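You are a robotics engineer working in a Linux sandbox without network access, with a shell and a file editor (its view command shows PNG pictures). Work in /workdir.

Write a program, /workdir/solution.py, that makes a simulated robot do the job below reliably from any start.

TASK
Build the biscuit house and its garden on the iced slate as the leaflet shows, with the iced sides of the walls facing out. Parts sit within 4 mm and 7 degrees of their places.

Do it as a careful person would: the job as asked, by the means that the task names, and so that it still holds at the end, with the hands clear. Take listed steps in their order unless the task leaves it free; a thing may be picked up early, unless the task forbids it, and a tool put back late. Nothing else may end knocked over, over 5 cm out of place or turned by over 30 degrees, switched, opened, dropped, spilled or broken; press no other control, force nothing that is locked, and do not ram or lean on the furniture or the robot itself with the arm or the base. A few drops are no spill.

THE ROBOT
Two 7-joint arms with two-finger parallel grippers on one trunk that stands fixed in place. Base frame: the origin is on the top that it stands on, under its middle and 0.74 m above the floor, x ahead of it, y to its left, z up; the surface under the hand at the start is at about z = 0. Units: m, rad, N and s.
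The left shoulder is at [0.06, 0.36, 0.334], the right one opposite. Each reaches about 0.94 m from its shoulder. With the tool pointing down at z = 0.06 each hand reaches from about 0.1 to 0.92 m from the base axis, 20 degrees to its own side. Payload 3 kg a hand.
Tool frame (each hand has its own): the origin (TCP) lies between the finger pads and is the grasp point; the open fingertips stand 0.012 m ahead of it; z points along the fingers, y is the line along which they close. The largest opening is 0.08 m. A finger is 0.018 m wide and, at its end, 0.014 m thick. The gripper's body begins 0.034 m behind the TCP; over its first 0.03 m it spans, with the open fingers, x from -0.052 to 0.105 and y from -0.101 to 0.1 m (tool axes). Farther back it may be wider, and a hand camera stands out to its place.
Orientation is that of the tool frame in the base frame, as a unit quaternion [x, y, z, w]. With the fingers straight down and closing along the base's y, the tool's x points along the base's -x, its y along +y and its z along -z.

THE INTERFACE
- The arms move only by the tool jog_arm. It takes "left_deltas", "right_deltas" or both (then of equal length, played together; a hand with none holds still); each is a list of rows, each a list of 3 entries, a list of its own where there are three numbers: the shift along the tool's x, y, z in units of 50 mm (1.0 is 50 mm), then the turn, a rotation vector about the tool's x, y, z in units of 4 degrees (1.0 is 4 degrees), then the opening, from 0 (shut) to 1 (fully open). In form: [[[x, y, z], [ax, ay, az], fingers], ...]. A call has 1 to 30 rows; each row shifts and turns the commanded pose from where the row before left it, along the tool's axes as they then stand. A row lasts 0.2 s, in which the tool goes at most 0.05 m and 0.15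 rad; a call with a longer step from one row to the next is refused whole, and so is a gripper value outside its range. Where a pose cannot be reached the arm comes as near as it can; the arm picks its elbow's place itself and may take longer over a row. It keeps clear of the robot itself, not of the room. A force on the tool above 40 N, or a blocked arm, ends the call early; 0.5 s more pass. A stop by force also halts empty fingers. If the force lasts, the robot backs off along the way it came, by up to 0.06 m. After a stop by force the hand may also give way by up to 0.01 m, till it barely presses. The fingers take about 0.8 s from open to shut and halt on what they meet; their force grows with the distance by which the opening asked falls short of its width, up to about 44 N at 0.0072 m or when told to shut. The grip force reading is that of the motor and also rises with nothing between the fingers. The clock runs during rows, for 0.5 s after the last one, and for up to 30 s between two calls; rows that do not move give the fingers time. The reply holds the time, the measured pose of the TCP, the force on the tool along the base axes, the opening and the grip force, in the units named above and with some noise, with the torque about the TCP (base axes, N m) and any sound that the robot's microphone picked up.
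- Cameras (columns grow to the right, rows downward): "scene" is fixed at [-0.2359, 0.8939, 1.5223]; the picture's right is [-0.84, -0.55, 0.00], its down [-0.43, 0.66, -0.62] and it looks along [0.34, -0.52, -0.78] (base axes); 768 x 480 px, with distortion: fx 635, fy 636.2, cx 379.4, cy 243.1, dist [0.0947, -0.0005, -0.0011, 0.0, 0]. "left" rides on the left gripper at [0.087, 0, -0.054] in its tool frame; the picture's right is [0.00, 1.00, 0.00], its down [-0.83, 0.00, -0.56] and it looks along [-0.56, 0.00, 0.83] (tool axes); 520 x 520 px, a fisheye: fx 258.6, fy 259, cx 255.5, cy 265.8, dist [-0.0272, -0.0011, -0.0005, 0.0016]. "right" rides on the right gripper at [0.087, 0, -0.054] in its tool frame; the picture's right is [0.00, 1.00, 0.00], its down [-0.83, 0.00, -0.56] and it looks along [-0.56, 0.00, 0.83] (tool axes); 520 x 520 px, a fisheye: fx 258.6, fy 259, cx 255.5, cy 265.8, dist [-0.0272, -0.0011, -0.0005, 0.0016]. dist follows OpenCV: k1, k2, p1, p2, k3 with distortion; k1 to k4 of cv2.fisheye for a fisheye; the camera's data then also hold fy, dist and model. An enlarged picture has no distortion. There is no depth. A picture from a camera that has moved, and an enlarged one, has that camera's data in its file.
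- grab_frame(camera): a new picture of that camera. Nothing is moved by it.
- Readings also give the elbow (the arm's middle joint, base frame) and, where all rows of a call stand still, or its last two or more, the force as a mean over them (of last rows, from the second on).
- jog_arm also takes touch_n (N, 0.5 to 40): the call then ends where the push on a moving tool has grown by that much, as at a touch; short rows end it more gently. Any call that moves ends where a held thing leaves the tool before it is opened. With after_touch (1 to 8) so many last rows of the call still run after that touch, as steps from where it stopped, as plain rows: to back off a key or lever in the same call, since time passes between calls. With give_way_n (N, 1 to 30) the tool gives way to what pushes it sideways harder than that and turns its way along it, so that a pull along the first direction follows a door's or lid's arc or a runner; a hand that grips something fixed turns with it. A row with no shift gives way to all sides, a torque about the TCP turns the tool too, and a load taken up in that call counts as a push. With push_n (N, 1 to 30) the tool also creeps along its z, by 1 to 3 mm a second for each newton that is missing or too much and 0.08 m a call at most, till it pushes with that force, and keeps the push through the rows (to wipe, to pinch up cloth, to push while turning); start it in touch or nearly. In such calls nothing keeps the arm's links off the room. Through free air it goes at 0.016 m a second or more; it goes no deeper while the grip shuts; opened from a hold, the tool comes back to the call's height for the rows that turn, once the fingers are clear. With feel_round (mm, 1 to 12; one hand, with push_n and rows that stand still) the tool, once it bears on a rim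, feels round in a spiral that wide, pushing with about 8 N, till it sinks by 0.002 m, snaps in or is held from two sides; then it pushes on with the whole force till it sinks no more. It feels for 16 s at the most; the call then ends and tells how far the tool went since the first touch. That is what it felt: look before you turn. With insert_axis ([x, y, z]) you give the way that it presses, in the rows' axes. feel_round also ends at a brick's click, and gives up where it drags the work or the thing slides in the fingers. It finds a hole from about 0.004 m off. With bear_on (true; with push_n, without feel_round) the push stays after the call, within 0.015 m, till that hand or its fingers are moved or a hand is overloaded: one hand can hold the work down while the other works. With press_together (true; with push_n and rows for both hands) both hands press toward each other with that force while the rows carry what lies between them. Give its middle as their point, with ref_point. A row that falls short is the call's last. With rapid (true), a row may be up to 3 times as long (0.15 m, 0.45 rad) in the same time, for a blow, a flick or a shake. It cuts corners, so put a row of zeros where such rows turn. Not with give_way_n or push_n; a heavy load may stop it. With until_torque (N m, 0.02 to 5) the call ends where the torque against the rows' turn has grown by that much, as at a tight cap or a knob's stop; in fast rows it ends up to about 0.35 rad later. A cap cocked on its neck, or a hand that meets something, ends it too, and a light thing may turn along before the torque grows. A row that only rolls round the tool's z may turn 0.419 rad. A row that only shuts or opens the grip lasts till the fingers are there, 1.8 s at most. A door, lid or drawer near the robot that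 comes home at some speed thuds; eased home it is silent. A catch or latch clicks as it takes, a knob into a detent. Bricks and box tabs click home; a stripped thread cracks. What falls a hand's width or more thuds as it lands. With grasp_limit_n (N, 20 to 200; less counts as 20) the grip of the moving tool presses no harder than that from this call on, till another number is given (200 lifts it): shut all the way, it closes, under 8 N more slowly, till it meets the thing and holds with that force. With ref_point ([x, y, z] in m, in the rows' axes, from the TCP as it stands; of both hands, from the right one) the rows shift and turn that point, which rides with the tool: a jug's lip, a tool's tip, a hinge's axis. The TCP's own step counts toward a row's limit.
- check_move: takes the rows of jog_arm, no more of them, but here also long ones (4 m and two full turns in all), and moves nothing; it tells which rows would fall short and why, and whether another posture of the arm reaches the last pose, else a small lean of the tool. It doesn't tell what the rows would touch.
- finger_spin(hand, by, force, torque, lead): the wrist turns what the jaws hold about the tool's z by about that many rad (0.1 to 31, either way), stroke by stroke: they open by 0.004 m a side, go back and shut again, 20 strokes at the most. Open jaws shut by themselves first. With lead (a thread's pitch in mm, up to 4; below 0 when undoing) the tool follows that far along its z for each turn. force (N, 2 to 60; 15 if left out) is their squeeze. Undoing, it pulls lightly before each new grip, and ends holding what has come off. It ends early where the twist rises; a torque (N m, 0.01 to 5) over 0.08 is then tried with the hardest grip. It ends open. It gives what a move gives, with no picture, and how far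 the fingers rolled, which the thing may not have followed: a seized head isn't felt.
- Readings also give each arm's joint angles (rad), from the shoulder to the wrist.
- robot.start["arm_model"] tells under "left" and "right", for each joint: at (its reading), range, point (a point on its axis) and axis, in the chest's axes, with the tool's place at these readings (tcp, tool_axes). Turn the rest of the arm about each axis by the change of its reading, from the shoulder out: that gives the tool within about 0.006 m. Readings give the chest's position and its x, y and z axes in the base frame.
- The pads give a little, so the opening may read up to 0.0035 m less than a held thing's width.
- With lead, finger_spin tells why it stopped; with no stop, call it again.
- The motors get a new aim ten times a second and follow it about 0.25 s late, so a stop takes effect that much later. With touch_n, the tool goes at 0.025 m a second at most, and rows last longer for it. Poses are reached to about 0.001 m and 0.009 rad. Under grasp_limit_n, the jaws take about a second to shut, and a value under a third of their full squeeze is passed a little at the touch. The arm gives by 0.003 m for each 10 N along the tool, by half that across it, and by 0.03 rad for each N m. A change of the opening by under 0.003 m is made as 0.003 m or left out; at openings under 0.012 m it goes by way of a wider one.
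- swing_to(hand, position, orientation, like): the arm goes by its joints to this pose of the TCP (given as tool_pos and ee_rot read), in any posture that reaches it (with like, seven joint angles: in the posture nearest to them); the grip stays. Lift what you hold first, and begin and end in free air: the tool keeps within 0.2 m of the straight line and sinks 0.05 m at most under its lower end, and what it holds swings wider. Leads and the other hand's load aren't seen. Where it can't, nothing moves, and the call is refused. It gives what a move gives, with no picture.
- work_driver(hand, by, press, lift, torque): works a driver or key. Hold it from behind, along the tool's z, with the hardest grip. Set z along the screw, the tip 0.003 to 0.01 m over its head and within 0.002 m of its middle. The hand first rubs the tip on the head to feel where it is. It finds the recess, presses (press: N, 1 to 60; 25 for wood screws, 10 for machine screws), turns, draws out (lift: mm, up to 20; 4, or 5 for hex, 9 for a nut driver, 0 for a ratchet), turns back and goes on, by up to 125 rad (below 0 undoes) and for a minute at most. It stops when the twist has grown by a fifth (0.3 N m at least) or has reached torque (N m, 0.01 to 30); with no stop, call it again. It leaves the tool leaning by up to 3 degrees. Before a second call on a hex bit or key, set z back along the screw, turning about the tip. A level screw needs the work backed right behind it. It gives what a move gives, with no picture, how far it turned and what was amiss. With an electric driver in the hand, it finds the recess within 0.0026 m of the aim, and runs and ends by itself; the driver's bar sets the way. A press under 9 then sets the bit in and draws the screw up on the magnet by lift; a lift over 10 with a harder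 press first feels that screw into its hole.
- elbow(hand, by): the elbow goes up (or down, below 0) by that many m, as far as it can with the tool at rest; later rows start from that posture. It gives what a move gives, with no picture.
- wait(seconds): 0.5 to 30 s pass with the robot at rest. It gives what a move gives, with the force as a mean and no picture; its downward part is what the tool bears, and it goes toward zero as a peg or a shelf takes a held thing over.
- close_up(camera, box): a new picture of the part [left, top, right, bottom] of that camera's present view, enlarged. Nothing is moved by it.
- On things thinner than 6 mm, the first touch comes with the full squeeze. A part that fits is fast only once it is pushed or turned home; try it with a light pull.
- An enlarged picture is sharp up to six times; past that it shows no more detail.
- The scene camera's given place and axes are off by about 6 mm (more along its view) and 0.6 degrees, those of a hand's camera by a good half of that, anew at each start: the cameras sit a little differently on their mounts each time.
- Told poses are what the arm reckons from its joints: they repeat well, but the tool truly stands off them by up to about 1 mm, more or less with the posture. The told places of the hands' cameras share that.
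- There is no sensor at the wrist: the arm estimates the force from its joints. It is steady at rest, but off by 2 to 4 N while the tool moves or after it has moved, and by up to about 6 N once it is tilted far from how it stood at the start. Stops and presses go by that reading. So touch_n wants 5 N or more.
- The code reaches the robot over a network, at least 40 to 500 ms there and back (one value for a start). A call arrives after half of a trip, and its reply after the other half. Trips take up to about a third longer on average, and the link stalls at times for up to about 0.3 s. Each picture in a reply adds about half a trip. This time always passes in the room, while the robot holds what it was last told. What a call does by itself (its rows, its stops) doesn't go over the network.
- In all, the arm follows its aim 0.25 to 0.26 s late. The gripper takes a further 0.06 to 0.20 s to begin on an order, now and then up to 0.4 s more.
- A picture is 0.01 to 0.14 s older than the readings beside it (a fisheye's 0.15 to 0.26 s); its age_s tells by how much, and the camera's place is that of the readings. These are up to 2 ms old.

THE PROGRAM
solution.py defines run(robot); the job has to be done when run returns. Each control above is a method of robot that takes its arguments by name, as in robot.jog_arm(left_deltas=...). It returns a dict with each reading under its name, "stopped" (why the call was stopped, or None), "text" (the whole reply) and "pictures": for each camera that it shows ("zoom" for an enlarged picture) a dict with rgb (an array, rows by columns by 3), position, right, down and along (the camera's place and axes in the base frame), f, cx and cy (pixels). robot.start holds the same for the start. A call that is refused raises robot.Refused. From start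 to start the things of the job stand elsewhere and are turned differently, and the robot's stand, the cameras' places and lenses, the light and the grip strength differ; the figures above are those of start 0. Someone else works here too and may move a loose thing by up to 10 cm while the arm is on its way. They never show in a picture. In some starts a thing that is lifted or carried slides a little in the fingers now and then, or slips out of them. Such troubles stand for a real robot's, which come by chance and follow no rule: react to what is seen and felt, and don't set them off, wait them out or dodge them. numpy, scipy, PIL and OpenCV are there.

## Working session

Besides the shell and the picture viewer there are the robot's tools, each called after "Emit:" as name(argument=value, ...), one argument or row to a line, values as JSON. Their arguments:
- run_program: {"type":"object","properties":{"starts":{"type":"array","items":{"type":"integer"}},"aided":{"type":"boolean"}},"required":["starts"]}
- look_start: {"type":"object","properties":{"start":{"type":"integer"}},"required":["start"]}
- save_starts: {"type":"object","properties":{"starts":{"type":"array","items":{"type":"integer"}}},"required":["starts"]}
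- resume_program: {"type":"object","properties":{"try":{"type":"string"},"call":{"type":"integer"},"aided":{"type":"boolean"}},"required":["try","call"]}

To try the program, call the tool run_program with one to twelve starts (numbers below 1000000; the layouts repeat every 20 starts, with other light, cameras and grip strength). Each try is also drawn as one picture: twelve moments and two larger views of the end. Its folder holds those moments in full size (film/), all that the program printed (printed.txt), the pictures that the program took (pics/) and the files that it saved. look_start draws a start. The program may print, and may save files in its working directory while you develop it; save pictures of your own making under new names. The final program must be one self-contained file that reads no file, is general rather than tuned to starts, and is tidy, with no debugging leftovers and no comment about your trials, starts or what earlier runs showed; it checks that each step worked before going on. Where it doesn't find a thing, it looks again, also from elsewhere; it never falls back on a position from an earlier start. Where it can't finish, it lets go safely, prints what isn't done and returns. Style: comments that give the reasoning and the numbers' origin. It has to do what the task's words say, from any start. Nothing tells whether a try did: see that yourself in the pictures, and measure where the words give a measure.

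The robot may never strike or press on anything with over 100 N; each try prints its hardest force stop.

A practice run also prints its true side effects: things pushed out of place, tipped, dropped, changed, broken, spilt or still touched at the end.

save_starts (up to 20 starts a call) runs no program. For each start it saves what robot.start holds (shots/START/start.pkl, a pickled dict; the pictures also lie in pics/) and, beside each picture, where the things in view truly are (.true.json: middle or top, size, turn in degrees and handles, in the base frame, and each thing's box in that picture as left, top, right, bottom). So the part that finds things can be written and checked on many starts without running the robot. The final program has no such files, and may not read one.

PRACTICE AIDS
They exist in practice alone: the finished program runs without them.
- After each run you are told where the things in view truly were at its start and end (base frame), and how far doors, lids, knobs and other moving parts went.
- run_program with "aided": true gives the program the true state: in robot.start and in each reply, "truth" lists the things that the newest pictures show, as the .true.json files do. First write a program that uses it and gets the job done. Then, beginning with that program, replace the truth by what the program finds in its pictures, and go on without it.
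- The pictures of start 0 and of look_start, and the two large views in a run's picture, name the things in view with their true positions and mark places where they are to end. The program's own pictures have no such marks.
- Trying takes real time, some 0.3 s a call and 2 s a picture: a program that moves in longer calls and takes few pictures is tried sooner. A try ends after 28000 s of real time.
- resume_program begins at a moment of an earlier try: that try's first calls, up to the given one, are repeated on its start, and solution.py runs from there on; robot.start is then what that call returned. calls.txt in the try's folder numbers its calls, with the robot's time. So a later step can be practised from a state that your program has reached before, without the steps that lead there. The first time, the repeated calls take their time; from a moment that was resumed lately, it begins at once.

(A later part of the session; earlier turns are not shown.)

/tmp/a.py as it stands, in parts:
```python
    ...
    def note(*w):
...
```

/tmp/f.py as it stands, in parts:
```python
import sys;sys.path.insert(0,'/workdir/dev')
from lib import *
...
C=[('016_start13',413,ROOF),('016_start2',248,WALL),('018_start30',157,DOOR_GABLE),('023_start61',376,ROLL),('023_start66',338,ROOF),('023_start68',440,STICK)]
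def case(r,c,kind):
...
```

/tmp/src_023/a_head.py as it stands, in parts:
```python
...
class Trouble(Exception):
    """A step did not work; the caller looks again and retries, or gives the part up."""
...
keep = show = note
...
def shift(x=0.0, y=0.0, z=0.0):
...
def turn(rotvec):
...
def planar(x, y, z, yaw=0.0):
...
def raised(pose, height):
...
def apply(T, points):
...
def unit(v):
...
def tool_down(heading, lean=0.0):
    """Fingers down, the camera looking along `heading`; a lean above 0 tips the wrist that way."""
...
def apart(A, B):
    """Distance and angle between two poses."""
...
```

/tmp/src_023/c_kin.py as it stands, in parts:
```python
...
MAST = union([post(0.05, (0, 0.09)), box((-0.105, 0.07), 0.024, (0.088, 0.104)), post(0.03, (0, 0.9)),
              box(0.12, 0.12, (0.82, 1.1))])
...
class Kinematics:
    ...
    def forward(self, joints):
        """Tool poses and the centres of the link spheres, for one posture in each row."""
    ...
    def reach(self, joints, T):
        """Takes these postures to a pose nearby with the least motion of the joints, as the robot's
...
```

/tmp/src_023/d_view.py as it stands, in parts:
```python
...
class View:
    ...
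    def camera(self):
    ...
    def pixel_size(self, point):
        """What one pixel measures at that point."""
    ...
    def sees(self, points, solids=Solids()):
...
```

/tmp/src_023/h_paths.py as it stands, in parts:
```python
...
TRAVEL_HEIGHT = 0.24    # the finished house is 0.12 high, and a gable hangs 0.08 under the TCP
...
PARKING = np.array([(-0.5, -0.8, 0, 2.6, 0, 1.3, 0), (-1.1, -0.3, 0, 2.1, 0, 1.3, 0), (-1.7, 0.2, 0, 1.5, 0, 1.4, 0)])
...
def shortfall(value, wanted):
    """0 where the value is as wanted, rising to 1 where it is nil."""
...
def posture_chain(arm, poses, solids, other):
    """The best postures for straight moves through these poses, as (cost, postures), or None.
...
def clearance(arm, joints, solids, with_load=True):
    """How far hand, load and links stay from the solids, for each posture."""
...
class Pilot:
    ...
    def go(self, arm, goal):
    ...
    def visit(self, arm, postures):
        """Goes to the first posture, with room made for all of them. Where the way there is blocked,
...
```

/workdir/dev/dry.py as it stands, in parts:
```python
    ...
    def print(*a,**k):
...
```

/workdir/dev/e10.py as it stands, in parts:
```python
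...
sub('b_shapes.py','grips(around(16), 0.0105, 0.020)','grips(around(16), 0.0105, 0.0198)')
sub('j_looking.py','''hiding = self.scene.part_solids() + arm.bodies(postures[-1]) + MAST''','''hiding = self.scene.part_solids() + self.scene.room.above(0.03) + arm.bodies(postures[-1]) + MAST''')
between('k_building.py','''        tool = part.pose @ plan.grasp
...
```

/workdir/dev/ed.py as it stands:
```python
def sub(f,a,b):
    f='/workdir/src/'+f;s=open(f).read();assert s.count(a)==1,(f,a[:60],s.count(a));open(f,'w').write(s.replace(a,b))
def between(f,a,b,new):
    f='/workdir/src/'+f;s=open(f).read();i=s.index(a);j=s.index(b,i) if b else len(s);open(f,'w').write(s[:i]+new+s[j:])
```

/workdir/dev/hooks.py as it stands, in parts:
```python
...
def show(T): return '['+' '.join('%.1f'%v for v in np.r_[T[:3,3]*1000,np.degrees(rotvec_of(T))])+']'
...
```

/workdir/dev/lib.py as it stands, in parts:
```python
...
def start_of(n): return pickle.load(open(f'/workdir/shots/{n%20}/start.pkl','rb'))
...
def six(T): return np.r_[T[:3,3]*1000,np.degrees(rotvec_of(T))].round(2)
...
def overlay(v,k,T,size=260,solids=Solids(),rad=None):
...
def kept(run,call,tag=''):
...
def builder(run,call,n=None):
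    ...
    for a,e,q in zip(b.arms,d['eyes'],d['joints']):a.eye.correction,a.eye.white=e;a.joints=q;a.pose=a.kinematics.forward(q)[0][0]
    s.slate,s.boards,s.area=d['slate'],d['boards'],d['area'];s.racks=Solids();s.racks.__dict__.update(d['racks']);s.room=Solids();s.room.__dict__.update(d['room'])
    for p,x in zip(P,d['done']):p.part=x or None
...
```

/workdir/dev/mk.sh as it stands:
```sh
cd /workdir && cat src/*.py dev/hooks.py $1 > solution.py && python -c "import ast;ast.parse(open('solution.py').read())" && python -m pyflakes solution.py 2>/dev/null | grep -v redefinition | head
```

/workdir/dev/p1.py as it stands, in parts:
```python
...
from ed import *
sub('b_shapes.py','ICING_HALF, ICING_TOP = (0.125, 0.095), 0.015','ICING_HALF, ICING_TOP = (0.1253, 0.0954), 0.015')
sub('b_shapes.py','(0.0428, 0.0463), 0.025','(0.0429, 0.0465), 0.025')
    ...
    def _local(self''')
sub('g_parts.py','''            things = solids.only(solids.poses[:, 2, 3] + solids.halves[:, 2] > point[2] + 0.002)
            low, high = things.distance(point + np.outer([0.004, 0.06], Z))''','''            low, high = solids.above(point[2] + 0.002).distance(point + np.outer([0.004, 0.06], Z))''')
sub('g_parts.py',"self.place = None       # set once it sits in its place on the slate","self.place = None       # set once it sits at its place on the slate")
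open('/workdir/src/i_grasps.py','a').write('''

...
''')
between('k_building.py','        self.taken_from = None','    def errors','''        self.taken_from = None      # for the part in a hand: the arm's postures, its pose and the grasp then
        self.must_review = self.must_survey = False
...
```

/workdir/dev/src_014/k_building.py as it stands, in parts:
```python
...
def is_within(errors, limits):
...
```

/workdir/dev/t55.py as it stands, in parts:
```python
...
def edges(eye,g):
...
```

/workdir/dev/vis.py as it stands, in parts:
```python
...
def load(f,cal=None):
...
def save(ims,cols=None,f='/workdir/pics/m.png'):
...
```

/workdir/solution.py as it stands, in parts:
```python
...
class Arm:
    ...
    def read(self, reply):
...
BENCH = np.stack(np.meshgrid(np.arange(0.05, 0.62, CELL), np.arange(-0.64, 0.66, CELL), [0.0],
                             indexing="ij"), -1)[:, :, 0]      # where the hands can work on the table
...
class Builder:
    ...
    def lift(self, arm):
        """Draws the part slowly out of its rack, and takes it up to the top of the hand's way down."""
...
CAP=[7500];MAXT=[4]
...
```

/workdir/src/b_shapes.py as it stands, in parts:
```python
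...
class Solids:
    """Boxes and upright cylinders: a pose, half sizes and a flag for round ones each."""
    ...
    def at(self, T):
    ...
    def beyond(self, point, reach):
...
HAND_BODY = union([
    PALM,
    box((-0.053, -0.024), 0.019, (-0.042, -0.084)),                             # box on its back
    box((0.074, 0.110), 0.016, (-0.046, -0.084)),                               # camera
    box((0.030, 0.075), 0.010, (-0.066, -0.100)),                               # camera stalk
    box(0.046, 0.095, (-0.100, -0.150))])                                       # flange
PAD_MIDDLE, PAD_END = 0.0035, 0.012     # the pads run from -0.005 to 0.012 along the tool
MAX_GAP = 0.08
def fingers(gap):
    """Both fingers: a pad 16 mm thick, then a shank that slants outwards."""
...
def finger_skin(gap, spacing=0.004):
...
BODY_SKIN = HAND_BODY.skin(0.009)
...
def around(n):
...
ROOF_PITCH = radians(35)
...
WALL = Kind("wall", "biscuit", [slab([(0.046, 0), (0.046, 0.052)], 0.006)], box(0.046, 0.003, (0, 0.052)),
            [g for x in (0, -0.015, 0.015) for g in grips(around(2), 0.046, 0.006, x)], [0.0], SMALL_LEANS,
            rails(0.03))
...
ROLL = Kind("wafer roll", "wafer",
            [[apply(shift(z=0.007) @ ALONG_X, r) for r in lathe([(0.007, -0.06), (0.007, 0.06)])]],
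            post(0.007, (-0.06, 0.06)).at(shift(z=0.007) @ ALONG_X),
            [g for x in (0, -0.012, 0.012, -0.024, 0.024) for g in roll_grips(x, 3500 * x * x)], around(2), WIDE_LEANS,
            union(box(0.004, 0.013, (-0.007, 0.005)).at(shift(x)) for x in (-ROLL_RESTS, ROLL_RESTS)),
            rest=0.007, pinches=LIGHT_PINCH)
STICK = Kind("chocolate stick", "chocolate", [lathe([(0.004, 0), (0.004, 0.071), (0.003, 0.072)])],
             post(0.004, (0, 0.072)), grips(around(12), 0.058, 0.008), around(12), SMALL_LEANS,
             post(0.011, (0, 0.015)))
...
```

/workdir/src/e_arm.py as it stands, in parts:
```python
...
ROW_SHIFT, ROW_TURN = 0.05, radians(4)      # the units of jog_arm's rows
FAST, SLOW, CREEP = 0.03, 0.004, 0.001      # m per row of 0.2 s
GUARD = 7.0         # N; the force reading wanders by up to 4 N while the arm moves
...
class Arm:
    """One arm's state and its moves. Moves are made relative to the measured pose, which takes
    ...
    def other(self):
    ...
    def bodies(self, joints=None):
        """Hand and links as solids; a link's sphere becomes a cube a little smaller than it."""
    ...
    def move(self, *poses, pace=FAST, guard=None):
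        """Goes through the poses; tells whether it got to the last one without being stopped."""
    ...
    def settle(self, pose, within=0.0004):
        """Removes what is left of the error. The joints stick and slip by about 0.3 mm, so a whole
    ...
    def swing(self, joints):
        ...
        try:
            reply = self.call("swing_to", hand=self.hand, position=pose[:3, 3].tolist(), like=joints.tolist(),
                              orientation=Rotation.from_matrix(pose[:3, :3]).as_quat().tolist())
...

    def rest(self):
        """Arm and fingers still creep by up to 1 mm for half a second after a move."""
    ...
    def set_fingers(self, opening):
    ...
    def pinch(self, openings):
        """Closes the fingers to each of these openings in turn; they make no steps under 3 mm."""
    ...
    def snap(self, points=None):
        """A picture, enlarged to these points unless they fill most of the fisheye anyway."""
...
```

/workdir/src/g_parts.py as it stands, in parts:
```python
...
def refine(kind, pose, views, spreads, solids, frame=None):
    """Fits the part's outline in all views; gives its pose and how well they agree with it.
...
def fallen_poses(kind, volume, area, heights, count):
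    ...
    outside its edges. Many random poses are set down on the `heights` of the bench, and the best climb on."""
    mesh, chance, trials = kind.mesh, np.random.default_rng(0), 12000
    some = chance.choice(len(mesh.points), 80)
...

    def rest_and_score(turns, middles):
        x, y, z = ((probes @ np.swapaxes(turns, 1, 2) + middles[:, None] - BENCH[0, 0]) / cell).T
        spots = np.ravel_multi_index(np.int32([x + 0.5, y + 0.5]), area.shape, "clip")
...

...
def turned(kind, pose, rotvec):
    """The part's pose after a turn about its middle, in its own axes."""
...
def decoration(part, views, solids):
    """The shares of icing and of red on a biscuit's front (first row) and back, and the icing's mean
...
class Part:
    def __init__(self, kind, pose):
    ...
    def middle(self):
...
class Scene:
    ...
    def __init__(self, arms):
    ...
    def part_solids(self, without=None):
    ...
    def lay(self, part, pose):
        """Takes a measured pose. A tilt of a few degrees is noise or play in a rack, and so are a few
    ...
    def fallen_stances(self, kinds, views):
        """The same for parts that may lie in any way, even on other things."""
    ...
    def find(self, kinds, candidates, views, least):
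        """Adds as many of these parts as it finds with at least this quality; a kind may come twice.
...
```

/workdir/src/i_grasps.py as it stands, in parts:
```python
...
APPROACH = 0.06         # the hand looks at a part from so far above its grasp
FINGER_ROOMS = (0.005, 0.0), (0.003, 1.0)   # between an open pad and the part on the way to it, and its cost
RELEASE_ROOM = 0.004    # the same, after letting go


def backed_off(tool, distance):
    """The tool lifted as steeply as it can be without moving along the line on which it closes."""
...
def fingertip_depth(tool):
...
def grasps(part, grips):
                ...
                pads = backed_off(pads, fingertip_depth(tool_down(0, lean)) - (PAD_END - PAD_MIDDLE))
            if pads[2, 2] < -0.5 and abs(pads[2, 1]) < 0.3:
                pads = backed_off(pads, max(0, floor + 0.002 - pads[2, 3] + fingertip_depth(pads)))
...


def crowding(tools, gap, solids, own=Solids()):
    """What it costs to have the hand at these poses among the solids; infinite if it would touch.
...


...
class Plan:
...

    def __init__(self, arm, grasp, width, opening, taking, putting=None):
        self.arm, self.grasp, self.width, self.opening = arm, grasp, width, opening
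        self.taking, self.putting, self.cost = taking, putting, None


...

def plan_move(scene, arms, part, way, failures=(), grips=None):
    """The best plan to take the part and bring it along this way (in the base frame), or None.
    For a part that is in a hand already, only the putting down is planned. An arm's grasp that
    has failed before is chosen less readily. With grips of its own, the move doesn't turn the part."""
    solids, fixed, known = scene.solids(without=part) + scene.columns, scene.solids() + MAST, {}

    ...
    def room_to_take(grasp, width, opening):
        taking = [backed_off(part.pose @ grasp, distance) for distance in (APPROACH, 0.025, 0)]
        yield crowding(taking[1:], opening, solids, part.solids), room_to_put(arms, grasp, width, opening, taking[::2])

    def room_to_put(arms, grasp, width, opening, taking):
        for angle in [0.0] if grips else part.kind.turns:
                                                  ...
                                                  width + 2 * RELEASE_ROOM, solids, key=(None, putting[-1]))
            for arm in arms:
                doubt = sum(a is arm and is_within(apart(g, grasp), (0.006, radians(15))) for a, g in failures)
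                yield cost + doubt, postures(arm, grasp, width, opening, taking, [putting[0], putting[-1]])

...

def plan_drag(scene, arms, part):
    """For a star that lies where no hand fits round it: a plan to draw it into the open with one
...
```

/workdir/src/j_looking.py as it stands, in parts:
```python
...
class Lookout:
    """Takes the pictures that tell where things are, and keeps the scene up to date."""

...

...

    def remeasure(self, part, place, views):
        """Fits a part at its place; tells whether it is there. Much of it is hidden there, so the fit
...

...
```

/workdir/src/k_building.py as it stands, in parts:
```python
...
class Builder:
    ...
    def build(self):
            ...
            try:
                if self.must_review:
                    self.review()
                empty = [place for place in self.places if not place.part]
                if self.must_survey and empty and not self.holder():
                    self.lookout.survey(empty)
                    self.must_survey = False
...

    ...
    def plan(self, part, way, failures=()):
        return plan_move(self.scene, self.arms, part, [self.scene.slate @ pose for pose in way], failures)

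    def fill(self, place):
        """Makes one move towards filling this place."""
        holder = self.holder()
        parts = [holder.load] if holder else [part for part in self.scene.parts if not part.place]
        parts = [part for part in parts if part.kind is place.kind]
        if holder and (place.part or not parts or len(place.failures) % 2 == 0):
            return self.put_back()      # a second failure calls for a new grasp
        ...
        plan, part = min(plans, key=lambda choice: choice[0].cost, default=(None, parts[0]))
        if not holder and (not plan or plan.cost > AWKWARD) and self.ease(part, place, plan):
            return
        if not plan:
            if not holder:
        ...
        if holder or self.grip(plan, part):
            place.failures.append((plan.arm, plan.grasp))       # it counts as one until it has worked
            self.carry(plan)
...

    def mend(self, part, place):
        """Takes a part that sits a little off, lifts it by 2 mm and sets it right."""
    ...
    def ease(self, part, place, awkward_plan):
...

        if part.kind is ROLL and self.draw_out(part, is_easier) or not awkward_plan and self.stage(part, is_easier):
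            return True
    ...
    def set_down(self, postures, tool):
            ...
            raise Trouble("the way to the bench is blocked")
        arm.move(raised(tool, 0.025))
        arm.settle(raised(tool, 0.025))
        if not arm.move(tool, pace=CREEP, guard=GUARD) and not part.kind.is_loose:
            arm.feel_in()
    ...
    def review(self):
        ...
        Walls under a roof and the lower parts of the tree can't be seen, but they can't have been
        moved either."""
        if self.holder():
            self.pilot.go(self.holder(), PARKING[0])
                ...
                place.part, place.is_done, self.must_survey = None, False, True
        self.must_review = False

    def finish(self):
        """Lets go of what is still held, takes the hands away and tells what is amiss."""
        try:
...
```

```bash
cd /workdir && export OMP_NUM_THREADS=1 && python - <<'E'
import sys,re;sys.path.insert(0,'/workdir/dev')
from ed import *
G,I,J,K,B='g_parts.py','i_grasps.py','j_looking.py','k_building.py','b_shapes.py'
sub(I,'if pads[2, 2] < -0.5 and abs(pads[2, 1]) < 0.3:','if pads[2, 2] < -0.5 and abs(pads[2, 1]) < 0.6:')
sub(I,'def crowding(','''def rim_grasps(part):
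    """The same for a wall or gable that has fallen: by its faces at any edge, or from over a face by
    two edges near one end. There the tool may be tilted, and reaches 3 to 7 mm down the edges."""
    kind, frames = part.kind, []
    corners = kind.mesh.faces[1] * [1, 0, 1]
    for a, b in zip(corners, np.roll(corners, -1, 0)):
        for share in (0.25, 0.5, 0.75) if norm(b - a) > 0.03 else ():
            edge = shift(*a + share * (b - a)) @ turn(math.atan2(b[2] - a[2], a[0] - b[0]) * Y)
            frames.append((edge @ shift(z=-0.005), 0.006, abs(share - 0.5)))
    # A gable is a wedge between its foot and its slope; the pads' friction holds it at half that angle.
    wedge, offsets = (0.0, (0.036, 0.026, 0.016)) if kind is WALL else (ROOF_PITCH / 2, (0.032, 0.022))
    for offset, end in itertools.product(offsets, (1, -1)):
        line = turn(end * wedge * Y) @ shift(end * offset)
        x, _, z = apply(inv(line), kind.mesh.points).T
        low, high = np.percentile(z[np.abs(x) < 0.009], [0, 100])
        for face, tilt, depth in itertools.product((1, -1), np.radians([0, -7, 7, -14, 14]), (0.007, 0.0045, 0.003)):
            height = 0.003 + PAD_END - PAD_MIDDLE - depth - (high - low) / 2 * abs(tilt)
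            frames.append((line @ shift(z=(low + high) / 2) @ turn((face * pi / 2 + tilt) * X) @ shift(z=height),
                           high - low, 4 * abs(tilt) + 3 * shortfall(depth, 0.007)))
    for (frame, width, cost), heading, lean in itertools.product(frames, around(2), np.radians([0, -15, 15, -30, 30])):
        slant = tool_down(heading, lean)
        grasp = frame @ raised(slant, fingertip_depth(slant) - (PAD_END - PAD_MIDDLE)) @ shift(z=-PAD_MIDDLE)
        if (part.pose @ grasp)[2, 2] < -0.7:
            yield grasp, width, cost + slant_cost(part.pose @ grasp) + abs(lean)


def crowding(''')
sub(I,'''    def __init__(self, arm, grasp, width, opening, taking, putting=None):
        self.arm, self.grasp, self.width, self.opening = arm, grasp, width, opening
        self.taking, self.putting, self.cost = taking, putting, None
''','''    def __init__(self, arm, grasp, width, opening, taking, putting=None, sequel=None):
        self.arm, self.grasp, self.width, self.opening = arm, grasp, width, opening
        self.taking, self.putting, self.cost = taking, putting, None
        self.sequel = sequel        # the other arm's plan, if the part is handed over
''')
sub(I,'''def plan_move(scene, arms, part, way, failures=(), grips=None):
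    """The best plan to take the part and bring it along this way (in the base frame), or None.
    For a part that is in a hand already, only the putting down is planned. An arm's grasp that
    has failed before is chosen less readily. With grips of its own, the move doesn't turn the part."""''','''def doubt(failures, arm, grasp):
    """An arm's grasp that has failed before is chosen less readily."""
    return sum(a is arm and is_within(apart(g, grasp), (0.006, radians(15))) for a, g in failures)


def holds(options):
    """Each grasp with each opening that the fingers may have on their way to it."""
    return ((cost + extra, (grasp, width, min(width + 2 * room, MAX_GAP)))
            for grasp, width, cost in options for room, extra in FINGER_ROOMS)


def plan_move(scene, arms, part, way, failures=(), grips=None, held=None):
    """The best plan to take the part and bring it along this way (in the base frame), or None.
    If it is `held` already (grasp and width), only the putting down is planned. With grips of its own,
    the move doesn't turn the part."""''')
sub(I,'''                doubt = sum(a is arm and is_within(apart(g, grasp), (0.006, radians(15))) for a, g in failures)
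                yield cost + doubt, postures(arm, grasp, width, opening, taking, [putting[0], putting[-1]])''','''                yield (cost + doubt(failures, arm, grasp),
                       postures(arm, grasp, width, opening, taking, [putting[0], putting[-1]]))''')
sub(I,'room_to_put(arms, grasp, width, opening, taking[::2])','room_to_put(grasp, width, opening, taking[::2])')
sub(I,'def room_to_put(arms, grasp, width, opening, taking):','def room_to_put(grasp, width, opening=None, taking=None):')
between(I,'''    for arm in arms:
        if arm.load is part:''','def plan_drag(','''    return cheapest(room_to_put(*held) if held else
                    ((cost, room_to_take(*hold)) for cost, hold in holds(grasps(part, grips or part.kind.grips))))


def plan_handover(scene, arms, part, way, failures):
    """For a fallen wall or gable: the plan by which one hand picks it up (unless it has done so) and
    offers it to the other, whose sequel brings it along this way. Or None."""
    kind, solids, fixed = part.kind, scene.solids(without=part) + scene.columns, scene.solids() + MAST
    sequels = [plan for grasp, width, _ in grasps(Part(kind, np.eye(4)), kind.grips) for arm in arms
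               if not arm.load and (plan := plan_move(scene, [arm], part, way, held=(grasp, width)))]
    skins = np.array([apply(plan.grasp, np.r_[BODY_SKIN[::3], finger_skin(TAKING_GAP, 0.01)]) for plan in sequels])

    def room_to_take(grasp, width, opening):
        taking = [backed_off(part.pose @ grasp, distance) for distance in (APPROACH, 0.025, 0)]
        yield crowding(taking[1:], opening, solids, part.solids), partners((grasp, width, opening), taking[::2])

    def partners(hold, taking=None):
        gaps = (HAND_BODY + fingers(hold[2])).at(hold[0]).distance(skins).min(1) - HAND_ROOM
        costs = np.where(gaps > 0, 2 * shortfall(gaps, 0.02) + [plan.cost / 2 for plan in sequels], np.inf)
        for i in np.argsort(costs)[:4]:
            yield costs[i] + doubt(failures, sequels[i].arm.other, hold[0]), postures(hold, taking, sequels[i])

    def postures(hold, taking, sequel):
        giver = sequel.arm.other
        cost, first = column(scene, giver, taking, fixed) if taking else (0.0, None)
        # The hands meet like a V, each with its wrist towards its own side.
        a, b, vee = hold[0][:3, 2], sequel.grasp[:3, 2], shift(*kind.middle)
        vee[:3, :3] = np.c_[unit(b - a), unit(np.cross(b, a)), -unit(a + b)]
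        for x, y, yaw in itertools.product((0.36, 0.44), (0, -0.15, 0.15), np.radians([0, -30, 30, -60, 60])):
            pose = planar(x, y, TRAVEL_HEIGHT, giver.side * pi / 2 + yaw) @ inv(vee)
            yield (cost + abs(y) + abs(yaw)) / 2, meeting(Plan(giver, *hold, first), sequel, pose)

    def meeting(plan, sequel, pose):
        giver, taker, away = plan.arm, sequel.arm, shift(z=-STAND_OFF)
        offering = posture_chain(giver, [pose @ plan.grasp, pose @ plan.grasp @ away], fixed, taker.bodies(PARKING[-1]))
        taking = offering and posture_chain(taker, [pose @ sequel.grasp @ away, pose @ sequel.grasp], fixed,
                                            giver.bodies(offering[1][0]).beyond((pose @ plan.grasp)[:3, 3], 0.13))
        if taking and min(clearance(giver, offering[1], fixed).min(), clearance(taker, taking[1], fixed).min()) > 0.03:
            plan.putting = offering[1]
            plan.sequel = Plan(taker, sequel.grasp, sequel.width, TAKING_GAP, taking[1], sequel.putting)
            yield (offering[0] + taking[0]) / 4, plan

    if not sequels:
        return None
    for arm in arms:
        if arm.load:
            return cheapest(partners((arm.grasp, arm.gap, arm.gap + 2 * RELEASE_ROOM)))
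    return cheapest((cost, room_to_take(*hold)) for cost, hold in holds(rim_grasps(part)))


''')
sub(I,'''RELEASE_ROOM = 0.004    # the same, after letting go
''','''RELEASE_ROOM = 0.004    # the same, after letting go
# A hand that takes a part from the other comes from so far away, so wide open, and no nearer to it than this.
STAND_OFF, TAKING_GAP, HAND_ROOM = 0.08, 0.03, 0.018
''')
sub(J,'''    def remeasure(''','''    def offered(self, giver):
        """The pose of the part in this hand as the other arm sees and reckons it, and that arm's view."""
        kind, view = giver.load.kind, giver.other.snap()
        pose, agreed = refine(kind, giver.pose @ inv(giver.grasp), [view], [0.003] * 3 + [0.015] * 3, Solids())
        note(" offered", round(agreed, 2), show(giver.grasp @ inv(giver.pose) @ pose))
        keep("offered", kind, pose, [view], Solids())
        return pose, view

    def gauge_aloft(self, arm):
        """Measures a biscuit that is held by its edges, which shows its face to the hand's own camera."""
        view = arm.snap()
        pose, agreed = refine(arm.load.kind, arm.pose @ inv(arm.grasp), [view], [0.003, 0.002, 0.002, 0.1, 0.15, 0.15],
                              Solids(), frame=arm.pose @ shift(z=PAD_END))
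        note(" aloft", round(agreed, 2), show(arm.grasp @ inv(arm.pose) @ pose))
        keep("aloft", arm.load.kind, pose, [view], Solids())
        if agreed > 0.4:
            arm.grasp = inv(pose) @ arm.pose

    def is_upside_down(self, arm):
        """Has the other hand look under the wall in this one, for the height of its windows."""
        pose = arm.pose @ inv(arm.grasp)
        self.aim(arm.other, apply(pose, WALL.middle), math.degrees(math.atan2(pose[1, 1], pose[0, 1])), 15, 0.28)
        pose, view = self.offered(arm)
        note(" underneath", decoration(Part(WALL, pose), [view], Solids()))
        return decoration(Part(WALL, pose), [view], Solids())[1][0] < 0

    def remeasure(''')
sub(K,'''        return plan_move(self.scene, self.arms, part, [self.scene.slate @ pose for pose in way], failures)
''','''        holder = self.holder()
        return plan_move(self.scene, [holder] if holder else self.arms, part, self.scene.slate @ way, failures,
                         held=holder and (holder.grasp, holder.gap))
''')
sub(K,'''                if self.must_review:
                    self.review()
''','''                views = self.review() if self.must_review else []
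''')
sub(K,'self.lookout.survey(empty)','self.lookout.survey(empty, views + self.lookout.all_bench_views())')
sub(K,'''        self.must_review = False

''','''        self.must_review = False
        return views

''')
sub(K,'''        moved either."""
        if self.holder():''','''        moved either. Gives the views."""
        if self.holder():''')
sub(K,'''        if not holder and (not plan or plan.cost > AWKWARD) and self.ease(part, place, plan):
            return
''','''        if not (holder or plan or part.is_upright) and part.kind.colours == "biscuit":
            if offer := plan_handover(self.scene, self.arms, part, self.scene.slate @ place.way, place.failures):
                return self.grip(offer, part) and self.deliver(self.hand_over(offer, place), place)
        if not holder and (not plan or plan.cost > AWKWARD) and self.ease(part, place, plan):
            return
''')
between(K,'''            place.failures.append((plan.arm, plan.grasp)) ''','    def mend(','''            self.deliver(plan, place)

    def deliver(self, plan, place):
        place.failures.append((plan.arm, plan.grasp))       # it counts as one until it has worked
        self.carry(plan)
        self.put(plan, place, place.way)
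        place.failures.pop()

    def hand_over(self, offer, place):
        """Passes the fallen biscuit that one hand has just gripped to the other hand; gives that one's plan."""
        giver, taker, part = offer.arm, offer.arm.other, offer.arm.load
        note("OFFER", part.kind.name, giver.hand, round(offer.cost, 2), show(offer.grasp), show(offer.sequel.grasp))
        place.failures.append((giver, offer.grasp))
        self.carry(offer)
        self.lookout.gauge_aloft(giver)
        if part.kind is WALL and part.pose[2, 1] > 0 and self.lookout.is_upside_down(giver):
            (postures, pose, grasp), flip = self.taken_from, turned(WALL, np.eye(4), pi * Y)
            giver.grasp, self.taken_from = flip @ giver.grasp, (postures, pose @ flip, flip @ grasp)
        offer = plan_handover(self.scene, self.arms, part, self.scene.slate @ place.way, ())
        taker.set_fingers(TAKING_GAP)
        if not (offer and self.pilot.visit(giver, offer.putting) and self.pilot.go(taker, offer.sequel.taking[0])):
            raise Trouble("the hands can't meet")
        plan, away = offer.sequel, shift(z=-STAND_OFF)
        note("TAKE", round(offer.cost, 2), show(offer.grasp), show(plan.grasp))
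        for distance in (0.03, 0.0):
            taker.rest()
            tool = self.lookout.offered(giver)[0] @ plan.grasp
            taker.move(tool @ shift(z=-0.025), tool @ shift(z=-distance), pace=SLOW, guard=GUARD)
        if apart(taker.pose, tool)[0] < 0.004:
            taker.pinch([0])
        note(" took", taker.gap, show(inv(tool) @ taker.pose))
        if not 0.002 < taker.gap < plan.width + 0.004:
            taker.set_fingers(TAKING_GAP)
            taker.move(taker.pose @ away, pace=SLOW)
            raise Trouble("the other hand did not get hold of the %s" % part.kind.name)
        giver.load, taker.load, taker.hold = None, part, (taker.gap, taker.squeeze)
        taker.grasp, self.taken_from = plan.grasp, (plan.putting, self.scene.slate @ place.pose, plan.grasp)
        giver.set_fingers(offer.opening)
        for arm in (giver, taker):
            arm.move(arm.pose @ shift(z=-0.02), pace=SLOW)
            arm.move(arm.pose @ shift(z=0.02) @ away)
        place.failures.pop()
        return plan

''')
sub(K,'''        arm.move(raised(tool, 0.025))
        arm.settle(raised(tool, 0.025))
''','''        arm.move(raised(tool, min(0.09, arm.pose[2, 3] - tool[2, 3])))
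        if arm.move(raised(tool, 0.025), pace=SLOW, guard=GUARD):
            arm.settle(raised(tool, 0.025))
''')
sub(K,'''        if part.kind is ROLL and self.draw_out''','''        if part.kind is STICK and abs(part.pose[2, 2]) < 0.1:       # either end may be its top
            scene.lay(part, turned(STICK, part.pose, pi * X))
            if is_easier():
                return True
        if part.kind is ROLL and self.draw_out''')
E
cat > /tmp/g.py <<'E'
import sys;sys.path.insert(0,'/tmp')
from f import *
for cs,i in zip(C,(4,2,1,6,4,7)):
    b,P,vs,missing=case(*cs);sc=b.scene;lib.note=lambda *a:None
    p=sc.find([cs[2]],sc.fallen_stances([cs[2]],vs),vs,0.05)[0];t=time.time()
    if p.kind.colours=='biscuit':b.lookout.face_out(p,vs)
    pl=b.plan(p,P[i].way);print(cs[0],p.kind.name,pl and (pl.arm.hand,round(pl.cost,2),six(pl.grasp)),round(time.time()-t,1))
    if p.kind.colours=='biscuit':
        pl=plan_handover(sc,b.arms,p,sc.slate@P[i].way,());print('  ',pl and (pl.arm.hand,round(pl.cost,2),six(pl.grasp),six(pl.sequel.grasp),pl.putting[0],pl.sequel.taking[-1]),round(time.time()-t,1))
E
python /tmp/g.py; cat dev/t20.py | head -20; cat /tmp/a.py | head -30
```

```text
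016_start13 roof ('left', np.float64(0.57), array([  -1.4 ,   -1.4 ,   22.12, -159.83,  -66.2 ,  -21.04])) 0.9
016_start2 wall None 0.4
   ('right', np.float64(3.9), array([  37.75,  -10.89,   26.  ,   29.58, -110.4 , -110.4 ]), array([ -1.2 ,   0.  ,  51.85,   0.  , 160.  ,   0.  ]), array([-1.0576,  0.8781,  1.5347,  2.5681, -0.2963,  0.1935,  0.8826]), array([ 0.2408, -0.0811,  0.3559,  2.4814,  1.4155,  0.7198, -1.0309])) 12.0
018_start30 door gable None 0.4
   ('left', np.float64(2.73), array([  43.88,  -13.39,   26.93,   11.8 ,  -99.19, -107.72]), array([   0.61,    0.  ,   82.88,   -0.  , -170.  ,   -0.  ]), array([ 1.8922, -0.6239, -1.245 ,  2.7133,  0.485 ,  0.1731, -3.1535]), array([ 0.5402, -0.1151,  0.0485,  2.5037,  1.3002,  0.6867, -3.0713])) 5.1
023_start61 wafer roll None 0.7
023_start66 roof ('right', np.float64(0.18), array([ -2.68,   0.  ,  19.25, 163.14,  -0.  ,  76.07])) 0.6
023_start68 chocolate stick None 0.1
exec(open('/workdir/dev/lib.py').read())
def true_builder(n):
    b=Builder(KinRobot(n));t=true_scene(n);t.columns=b.scene.columns;b.scene.__dict__.update(t.__dict__);return b
def breakdown(b,P,p,way):
    sc=b.scene;S=sc.solids(without=p)+sc.columns;a=P.arm;F=b.scene.solids()+MAST
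    tk=[backed_off(p.pose@P.grasp,d) for d in(APPROACH,.025,0)];end=a.kinematics.forward(P.putting[-1])[0][0]
    sp=min((turn(x*Z) for x in p.kind.turns),key=lambda s:apart(sc.slate@way[-1]@s@P.grasp,end)[1]);pu=[sc.slate@w@sp@P.grasp for w in way]
    g=[c for G,w,c in grasps(p) if np.allclose(G,P.grasp)][0]
    return 'g%.1f c%.1f,%.1f k%.1f,%.1f'%(g,crowding(tk[1:],P.width+2*FINGER_ROOM,S,p.solids),crowding([backed_off(pu[-1],.025)]+pu[1:],P.width+2*RELEASE_ROOM,S),column(a,tk[::2],F)[0],column(a,[pu[0],pu[-1]],F)[0])
if __name__=='__main__':
  for n in map(int,sys.argv[1:]):
    b=true_builder(n);sc=b.scene;o=[];t0=time.time()
    for pl in b.places:
            c=[p for p in sc.parts if p.kind is pl.kind and not p.place]
            if not c:continue
            P,p=min([(b.plan(p,pl.way),p) for p in c],key=lambda q:q[0].cost if q[0] else 99)
            lean=P and np.degrees(np.arctan2(P.grasp[2,0],-P.grasp[2,2]))
            o.append(pl.kind.name[:6]+(' %s %.1f/%.0f (%s)'%(P.arm.hand[0],P.cost,lean,breakdown(b,P,p,pl.way)) if P else ' NONE!!! %s'%p.pose[:3,3].round(3))) if not P or P.cost>2.5 else 0
            p.pose=sc.slate@pl.pose;p.place=pl
    print(n,round(time.time()-t0),'; '.join(o),flush=True)
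__name__='x';exec(open('/workdir/dev/t20.py').read())
for n in map(int,sys.argv[1:]):
    b=true_builder(n);s=b.scene
    for pl in b.places[:6]:
        p=next(p for p in s.parts if p.kind is pl.kind and not p.place);p.pose=s.slate@pl.pose;p.place=pl;pl.part=p
    part=next(p for p in s.parts if p.kind is ROLL);t=time.time();o=[]
    def d(plan):
        G=plan and plan.grasp@shift(z=PAD_MIDDLE)
        return plan and '%s %.1f x%.0f tilt%.0f lean%.0f'%(plan.arm.hand[0],plan.cost,1000*G[0,3],np.degrees(np.arcsin(G[2,1])),np.degrees(np.arcsin(G[0,2])))
    def note(*w):
        if w[0] in('DRAW','STAGE'):o.append(w[:4])
    def grip(plan,part):
        a=plan.arm;a.load=part;a.grasp=plan.grasp;a.pose=part.pose@plan.grasp;s.parts.remove(part);a.move=lambda *P,**k:setattr(a,'pose',P[-1]);return True
    def sd(q,T):
        a=b.holder();s.lay(a.load,T@inv(a.grasp));s.parts.append(a.load);a.load=None
    b.grip=grip;b.let_go=lambda a,x:setattr(a,'load',None);b.lift=lambda a:0;b.set_down=sd
    for i in range(4):
        plan=b.plan(part,b.places[6].way);o.append(d(plan))
        if plan and plan.cost<=AWKWARD or not b.ease(part,b.places[6],plan):break
    print(n,*o,round(time.time()-t),flush=True)
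```

```bash
cd /workdir && export OMP_NUM_THREADS=1 && tail -qn1 runs/023_*/log.txt | tr '\n' ';'; echo; sed -i 's/^    g=T\[.door gable.\];/    sc.left_edge=.57;g=T["door gable"];/; s/^    s.slate,s.boards,s.area=d/    s.left_edge=.57;s.slate,s.boards,s.area=d/' dev/lib.py dev/hooks.py; python /tmp/a.py 6 3 | sed 's/np.float64//g'; cat > /tmp/g.py <<'E'
import sys;sys.path.insert(0,'/tmp')
from f import *
for cs,i in ((C[3],6),(C[5],7)):
    b,P,vs,missing=case(*cs);sc=b.scene;lib.note=lambda *a:None
    p=sc.find([cs[2]],sc.fallen_stances([cs[2]],vs),vs,0.05)[0];t=time.time();lib.note=print;print(six(p.pose))
    b.grip=lambda *a:False
    print(b.ease(p,P[i],None),time.time()-t)
E
python /tmp/g.py
```

```text
 744 END real 3004 cpu 196 MB 340; 631 END real 2658 cpu 183 MB 394; 687 END real 3401 cpu 235 MB 450; 827 END real 4191 cpu 305 MB 424; 707 END real 3449 cpu 212 MB 479; 783 END real 4085 cpu 293 MB 362; 894 END real 4380 cpu 309 MB 371; 772 END real 4216 cpu 265 MB 356; 921 END real 4487 cpu 330 MB 510; 767 END real 3523 cpu 358 MB 333;
6 None ('STAGE', 'snowman', 'left', (0.98)) None ('DRAW', 'left', (1.98), 0.055) l 2.1 x-0 tilt-0 lean-40 19
3 None ('DRAW', 'left', (1.93), 0.055) l 2.1 x12 tilt-0 lean-30 7
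[292.83 256.15   5.12   0.     0.    82.1 ]
False 3.397972583770752
[ 579.43 -170.51    3.95   -3.61  -87.14   -3.79]
False 0.47328925132751465
```

```bash
cd /workdir && export OMP_NUM_THREADS=1 && python - <<'E'
import sys,re;sys.path.insert(0,'/workdir/dev')
from ed import *
between('g_parts.py','        for height in (0.0, kind.rest):','    def free_spots','''        if over < 0.003 or abs(over - kind.rest) < 0.003:
            part.pose = raised(part.pose, kind.rest * (over >= 0.003) - over)

''')
E
cat >> /tmp/g.py <<'E'
    if p.kind is ROLL:
        V=sorted((v for v in vs if v.sees(p.middle[None])[0]),key=lambda v:v.pixel_size(p.middle))[:5]
        save([overlay(v,p.kind,p.pose,300,sc.part_solids(p)) for v in V])
E
python /tmp/g.py
```

```text
[292.83 256.15  10.     0.     0.    82.1 ]
DRAW right 1.43 -0.055 None
True 2.648224353790283
[ 579.43 -170.51    3.95   -3.61  -87.14   -3.79]
False 0.4872891902923584
```

View /workdir/pics/m.png

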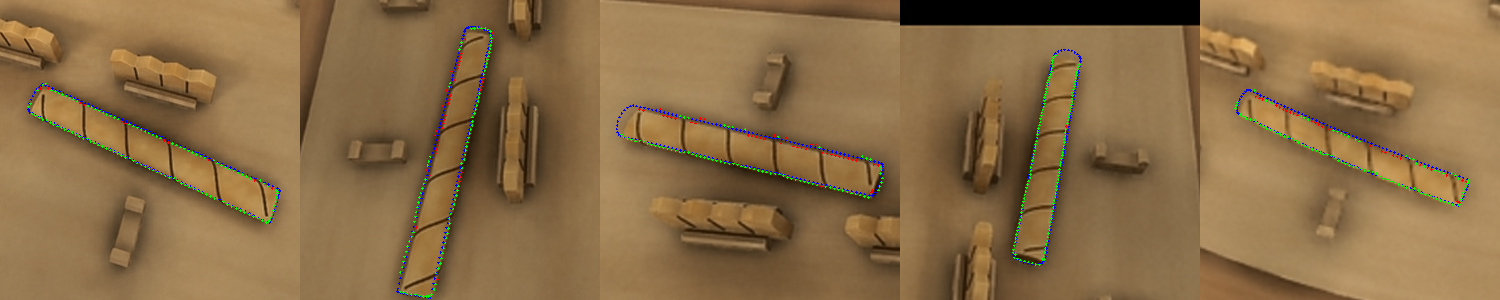

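```bash
cd /workdir && export OMP_NUM_THREADS=1 && python - <<'E'
import sys,re;sys.path.insert(0,'/workdir/dev')
from ed import *
sub('g_parts.py','x, y, z = ((probes @ np.swapaxes(turns, 1, 2) + middles[:, None] - BENCH[0, 0]) / cell).T','''x, y, z = (np.float32(probes) @ np.float32(np.swapaxes(turns, 1, 2) / cell)
                   + np.float32((middles[:, None] - BENCH[0, 0]) / cell)).T''')
sub('g_parts.py','default_rng(0), 12000','default_rng(0), 9000')
E
python /tmp/f.py 0 1 2 4 5 2>&1 | grep -A0 "True" | cut -c1-80
cat > dev/p12.py <<'E'

MAXT[0]=7;CAP[0]=6600
N=int(os.getcwd().split('start')[-1].split('_')[0]);RNG=np.random.default_rng(N)
DROPS={80:[0,7],81:[1,13],82:[2,4],84:[3,6],85:[0,12],86:[2],87:[1,15],88:[3,7],89:[2,5],97:[1,9]}.get(N,[])
_deliver=Builder.deliver
def deliver(self,plan,place):
    i=self.places.index(place)
    if i in DROPS:
        DROPS.remove(i);arm=plan.arm;self.lift(arm)
        d=self.scene.slate[:2,3]-arm.pose[:2,3];d=unit(d)*min(norm(d),RNG.uniform(.04,.25))+RNG.uniform(-.02,.02,2)
        T=shift(*d)@arm.pose@turn(.12*X*RNG.choice([-1,1]))
        self.pilot.go(arm.other,PARKING[1]);arm.move(T)
        arm.load=None;arm.set_fingers(arm.gap+.03);note('DROP',place.kind.name,show(arm.pose));raise Trouble('released')
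    return _deliver(self,plan,place)
Builder.deliver=deliver
E
sh dev/mk.sh dev/p12.py && python -m pyflakes solution.py 2>/dev/null | head; python -c "import ast;ast.parse(open('/workdir/solution.py').read())"; grep -n "turned" src/*.py | grep -v "slightly_turned\|#\|\"\"\"" | cut -c1-140
```

```text
fit roof 0.21 [0.3187 0.0765 0.0532] True
--
fit wall 0.72 [0.4506 0.1944 0.0236] True
--
fit door gable 0.7 [0.2108 0.0574 0.0292] True
--
fit roof 0.38 [0.3604 0.0174 0.0434] True
--
fit chocolate stick 0.31 [ 0.5794 -0.1705  0.0017] True
src/g_parts.py:186:def turned(kind, pose, rotvec):
src/g_parts.py:354:            pose = turned(kind, pose, -math.atan2(pose[2, 1], pose[2, 2]) * X)
src/g_parts.py:356:            pose = turned(kind, pose, pi * X)
src/g_parts.py:404:                sides = [pose, turned(kind, pose, pi * Y)]
src/j_looking.py:158:            part.pose = turned(WALL, part.pose, pi * Y)
src/k_building.py:107:            (postures, pose, grasp), flip = self.taken_from, turned(WALL, np.eye(4), pi * Y)
src/k_building.py:157:            scene.lay(part, turned(STICK, part.pose, pi * X))
```

```bash
cd /workdir && export OMP_NUM_THREADS=1 && cat > /tmp/g.py <<'E'
import sys;sys.path.insert(0,'/tmp')
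from f import *
r,c,kind=C[1];b,P=builder(r,c);sc=b.scene;k,T,vs,S=kept(r,c,'survey');lib.show=six
lib.note=lambda *w:print(*w) if w[0] not in('fit','fallen') else 0
L=b.lookout;L.all_bench_views=lambda *a:[];t=time.time()
def call(self,control,**a):
    if control=='swing_to':self.joints=np.array(a['like']);self.pose=self.kinematics.forward(self.joints)[0][0]
    if control=='jog_arm':
        for s,w,f in a[self.hand+'_deltas']:
            self.pose=self.pose@shift(*np.array(s)*ROW_SHIFT)@turn(np.array(w)*ROW_TURN);self.joints=self.kinematics.reach(self.joints[None],self.pose)[0][0]
        self.gap=f*MAX_GAP or (.006 if self.other.load or self.gap<.01 else .052)
    p=dict(start_of(2)['pictures'][self.hand]);Cm=self.pose@self.eye.mount;p.update(position=Cm[:3,3],right=Cm[:3,0],down=Cm[:3,1],along=Cm[:3,2])
    return dict(stopped=None,pictures={self.hand:p,'zoom':p})
Arm.call=call;L.confirm=lambda *a:True
L.survey([p for p in P if not p.part],vs);print(len(sc.parts),time.time()-t)
w=[p for p in sc.parts if p.kind is WALL and not p.place][0];w.pose=w.pose@turn(pi*Z)
b.put=lambda *a:b.put_back()
b.fill(next(p for p in P if not p.part));print(time.time()-t,six(inv(sc.slate)@w.pose))
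E
python /tmp/g.py
```

```text
icing wall [[0.0, 0.0], [0.147, 0.0]] [ 0.  -3.7]
16 10.964840173721313
  pinch 0 0.052 0.0
 grip 0.052 0.052 [ 0. -0.  0.  0.  0.  0.]
OFFER wall left 3.82 [-37.75  10.89  26.    87.75  23.51  23.51] [   1.2    -0.     51.85 -177.27    0.     31.26]
 aloft 0.0 [ 0.  0.  0.  0. -0.  0.]
 offered 0.0 [ 0.  0.  0. -0.  0. -0.]
 underneath [array([[0.001, 0.   ],
       [0.   , 0.   ]]), array([[-0.0086],
       [ 0.    ]])]
TAKE 3.88 [  37.75   10.89   26.    -29.58 -110.4   110.4 ] [ -1.2    0.    51.85   0.   160.     0.  ]
 offered 0.0 [-0. -0.  0.  0. -0. -0.]
 offered 0.0 [-0. -0.  0.  0. -0. -0.]
  pinch 0 0.006 0.1
 took 0.006 [ 0. -0. -0. -0.  0. -0.]
SET DOWN wall
22.868762731552124 [-88.67  25.96  14.54  -0.19   0.05 -90.  ]
```

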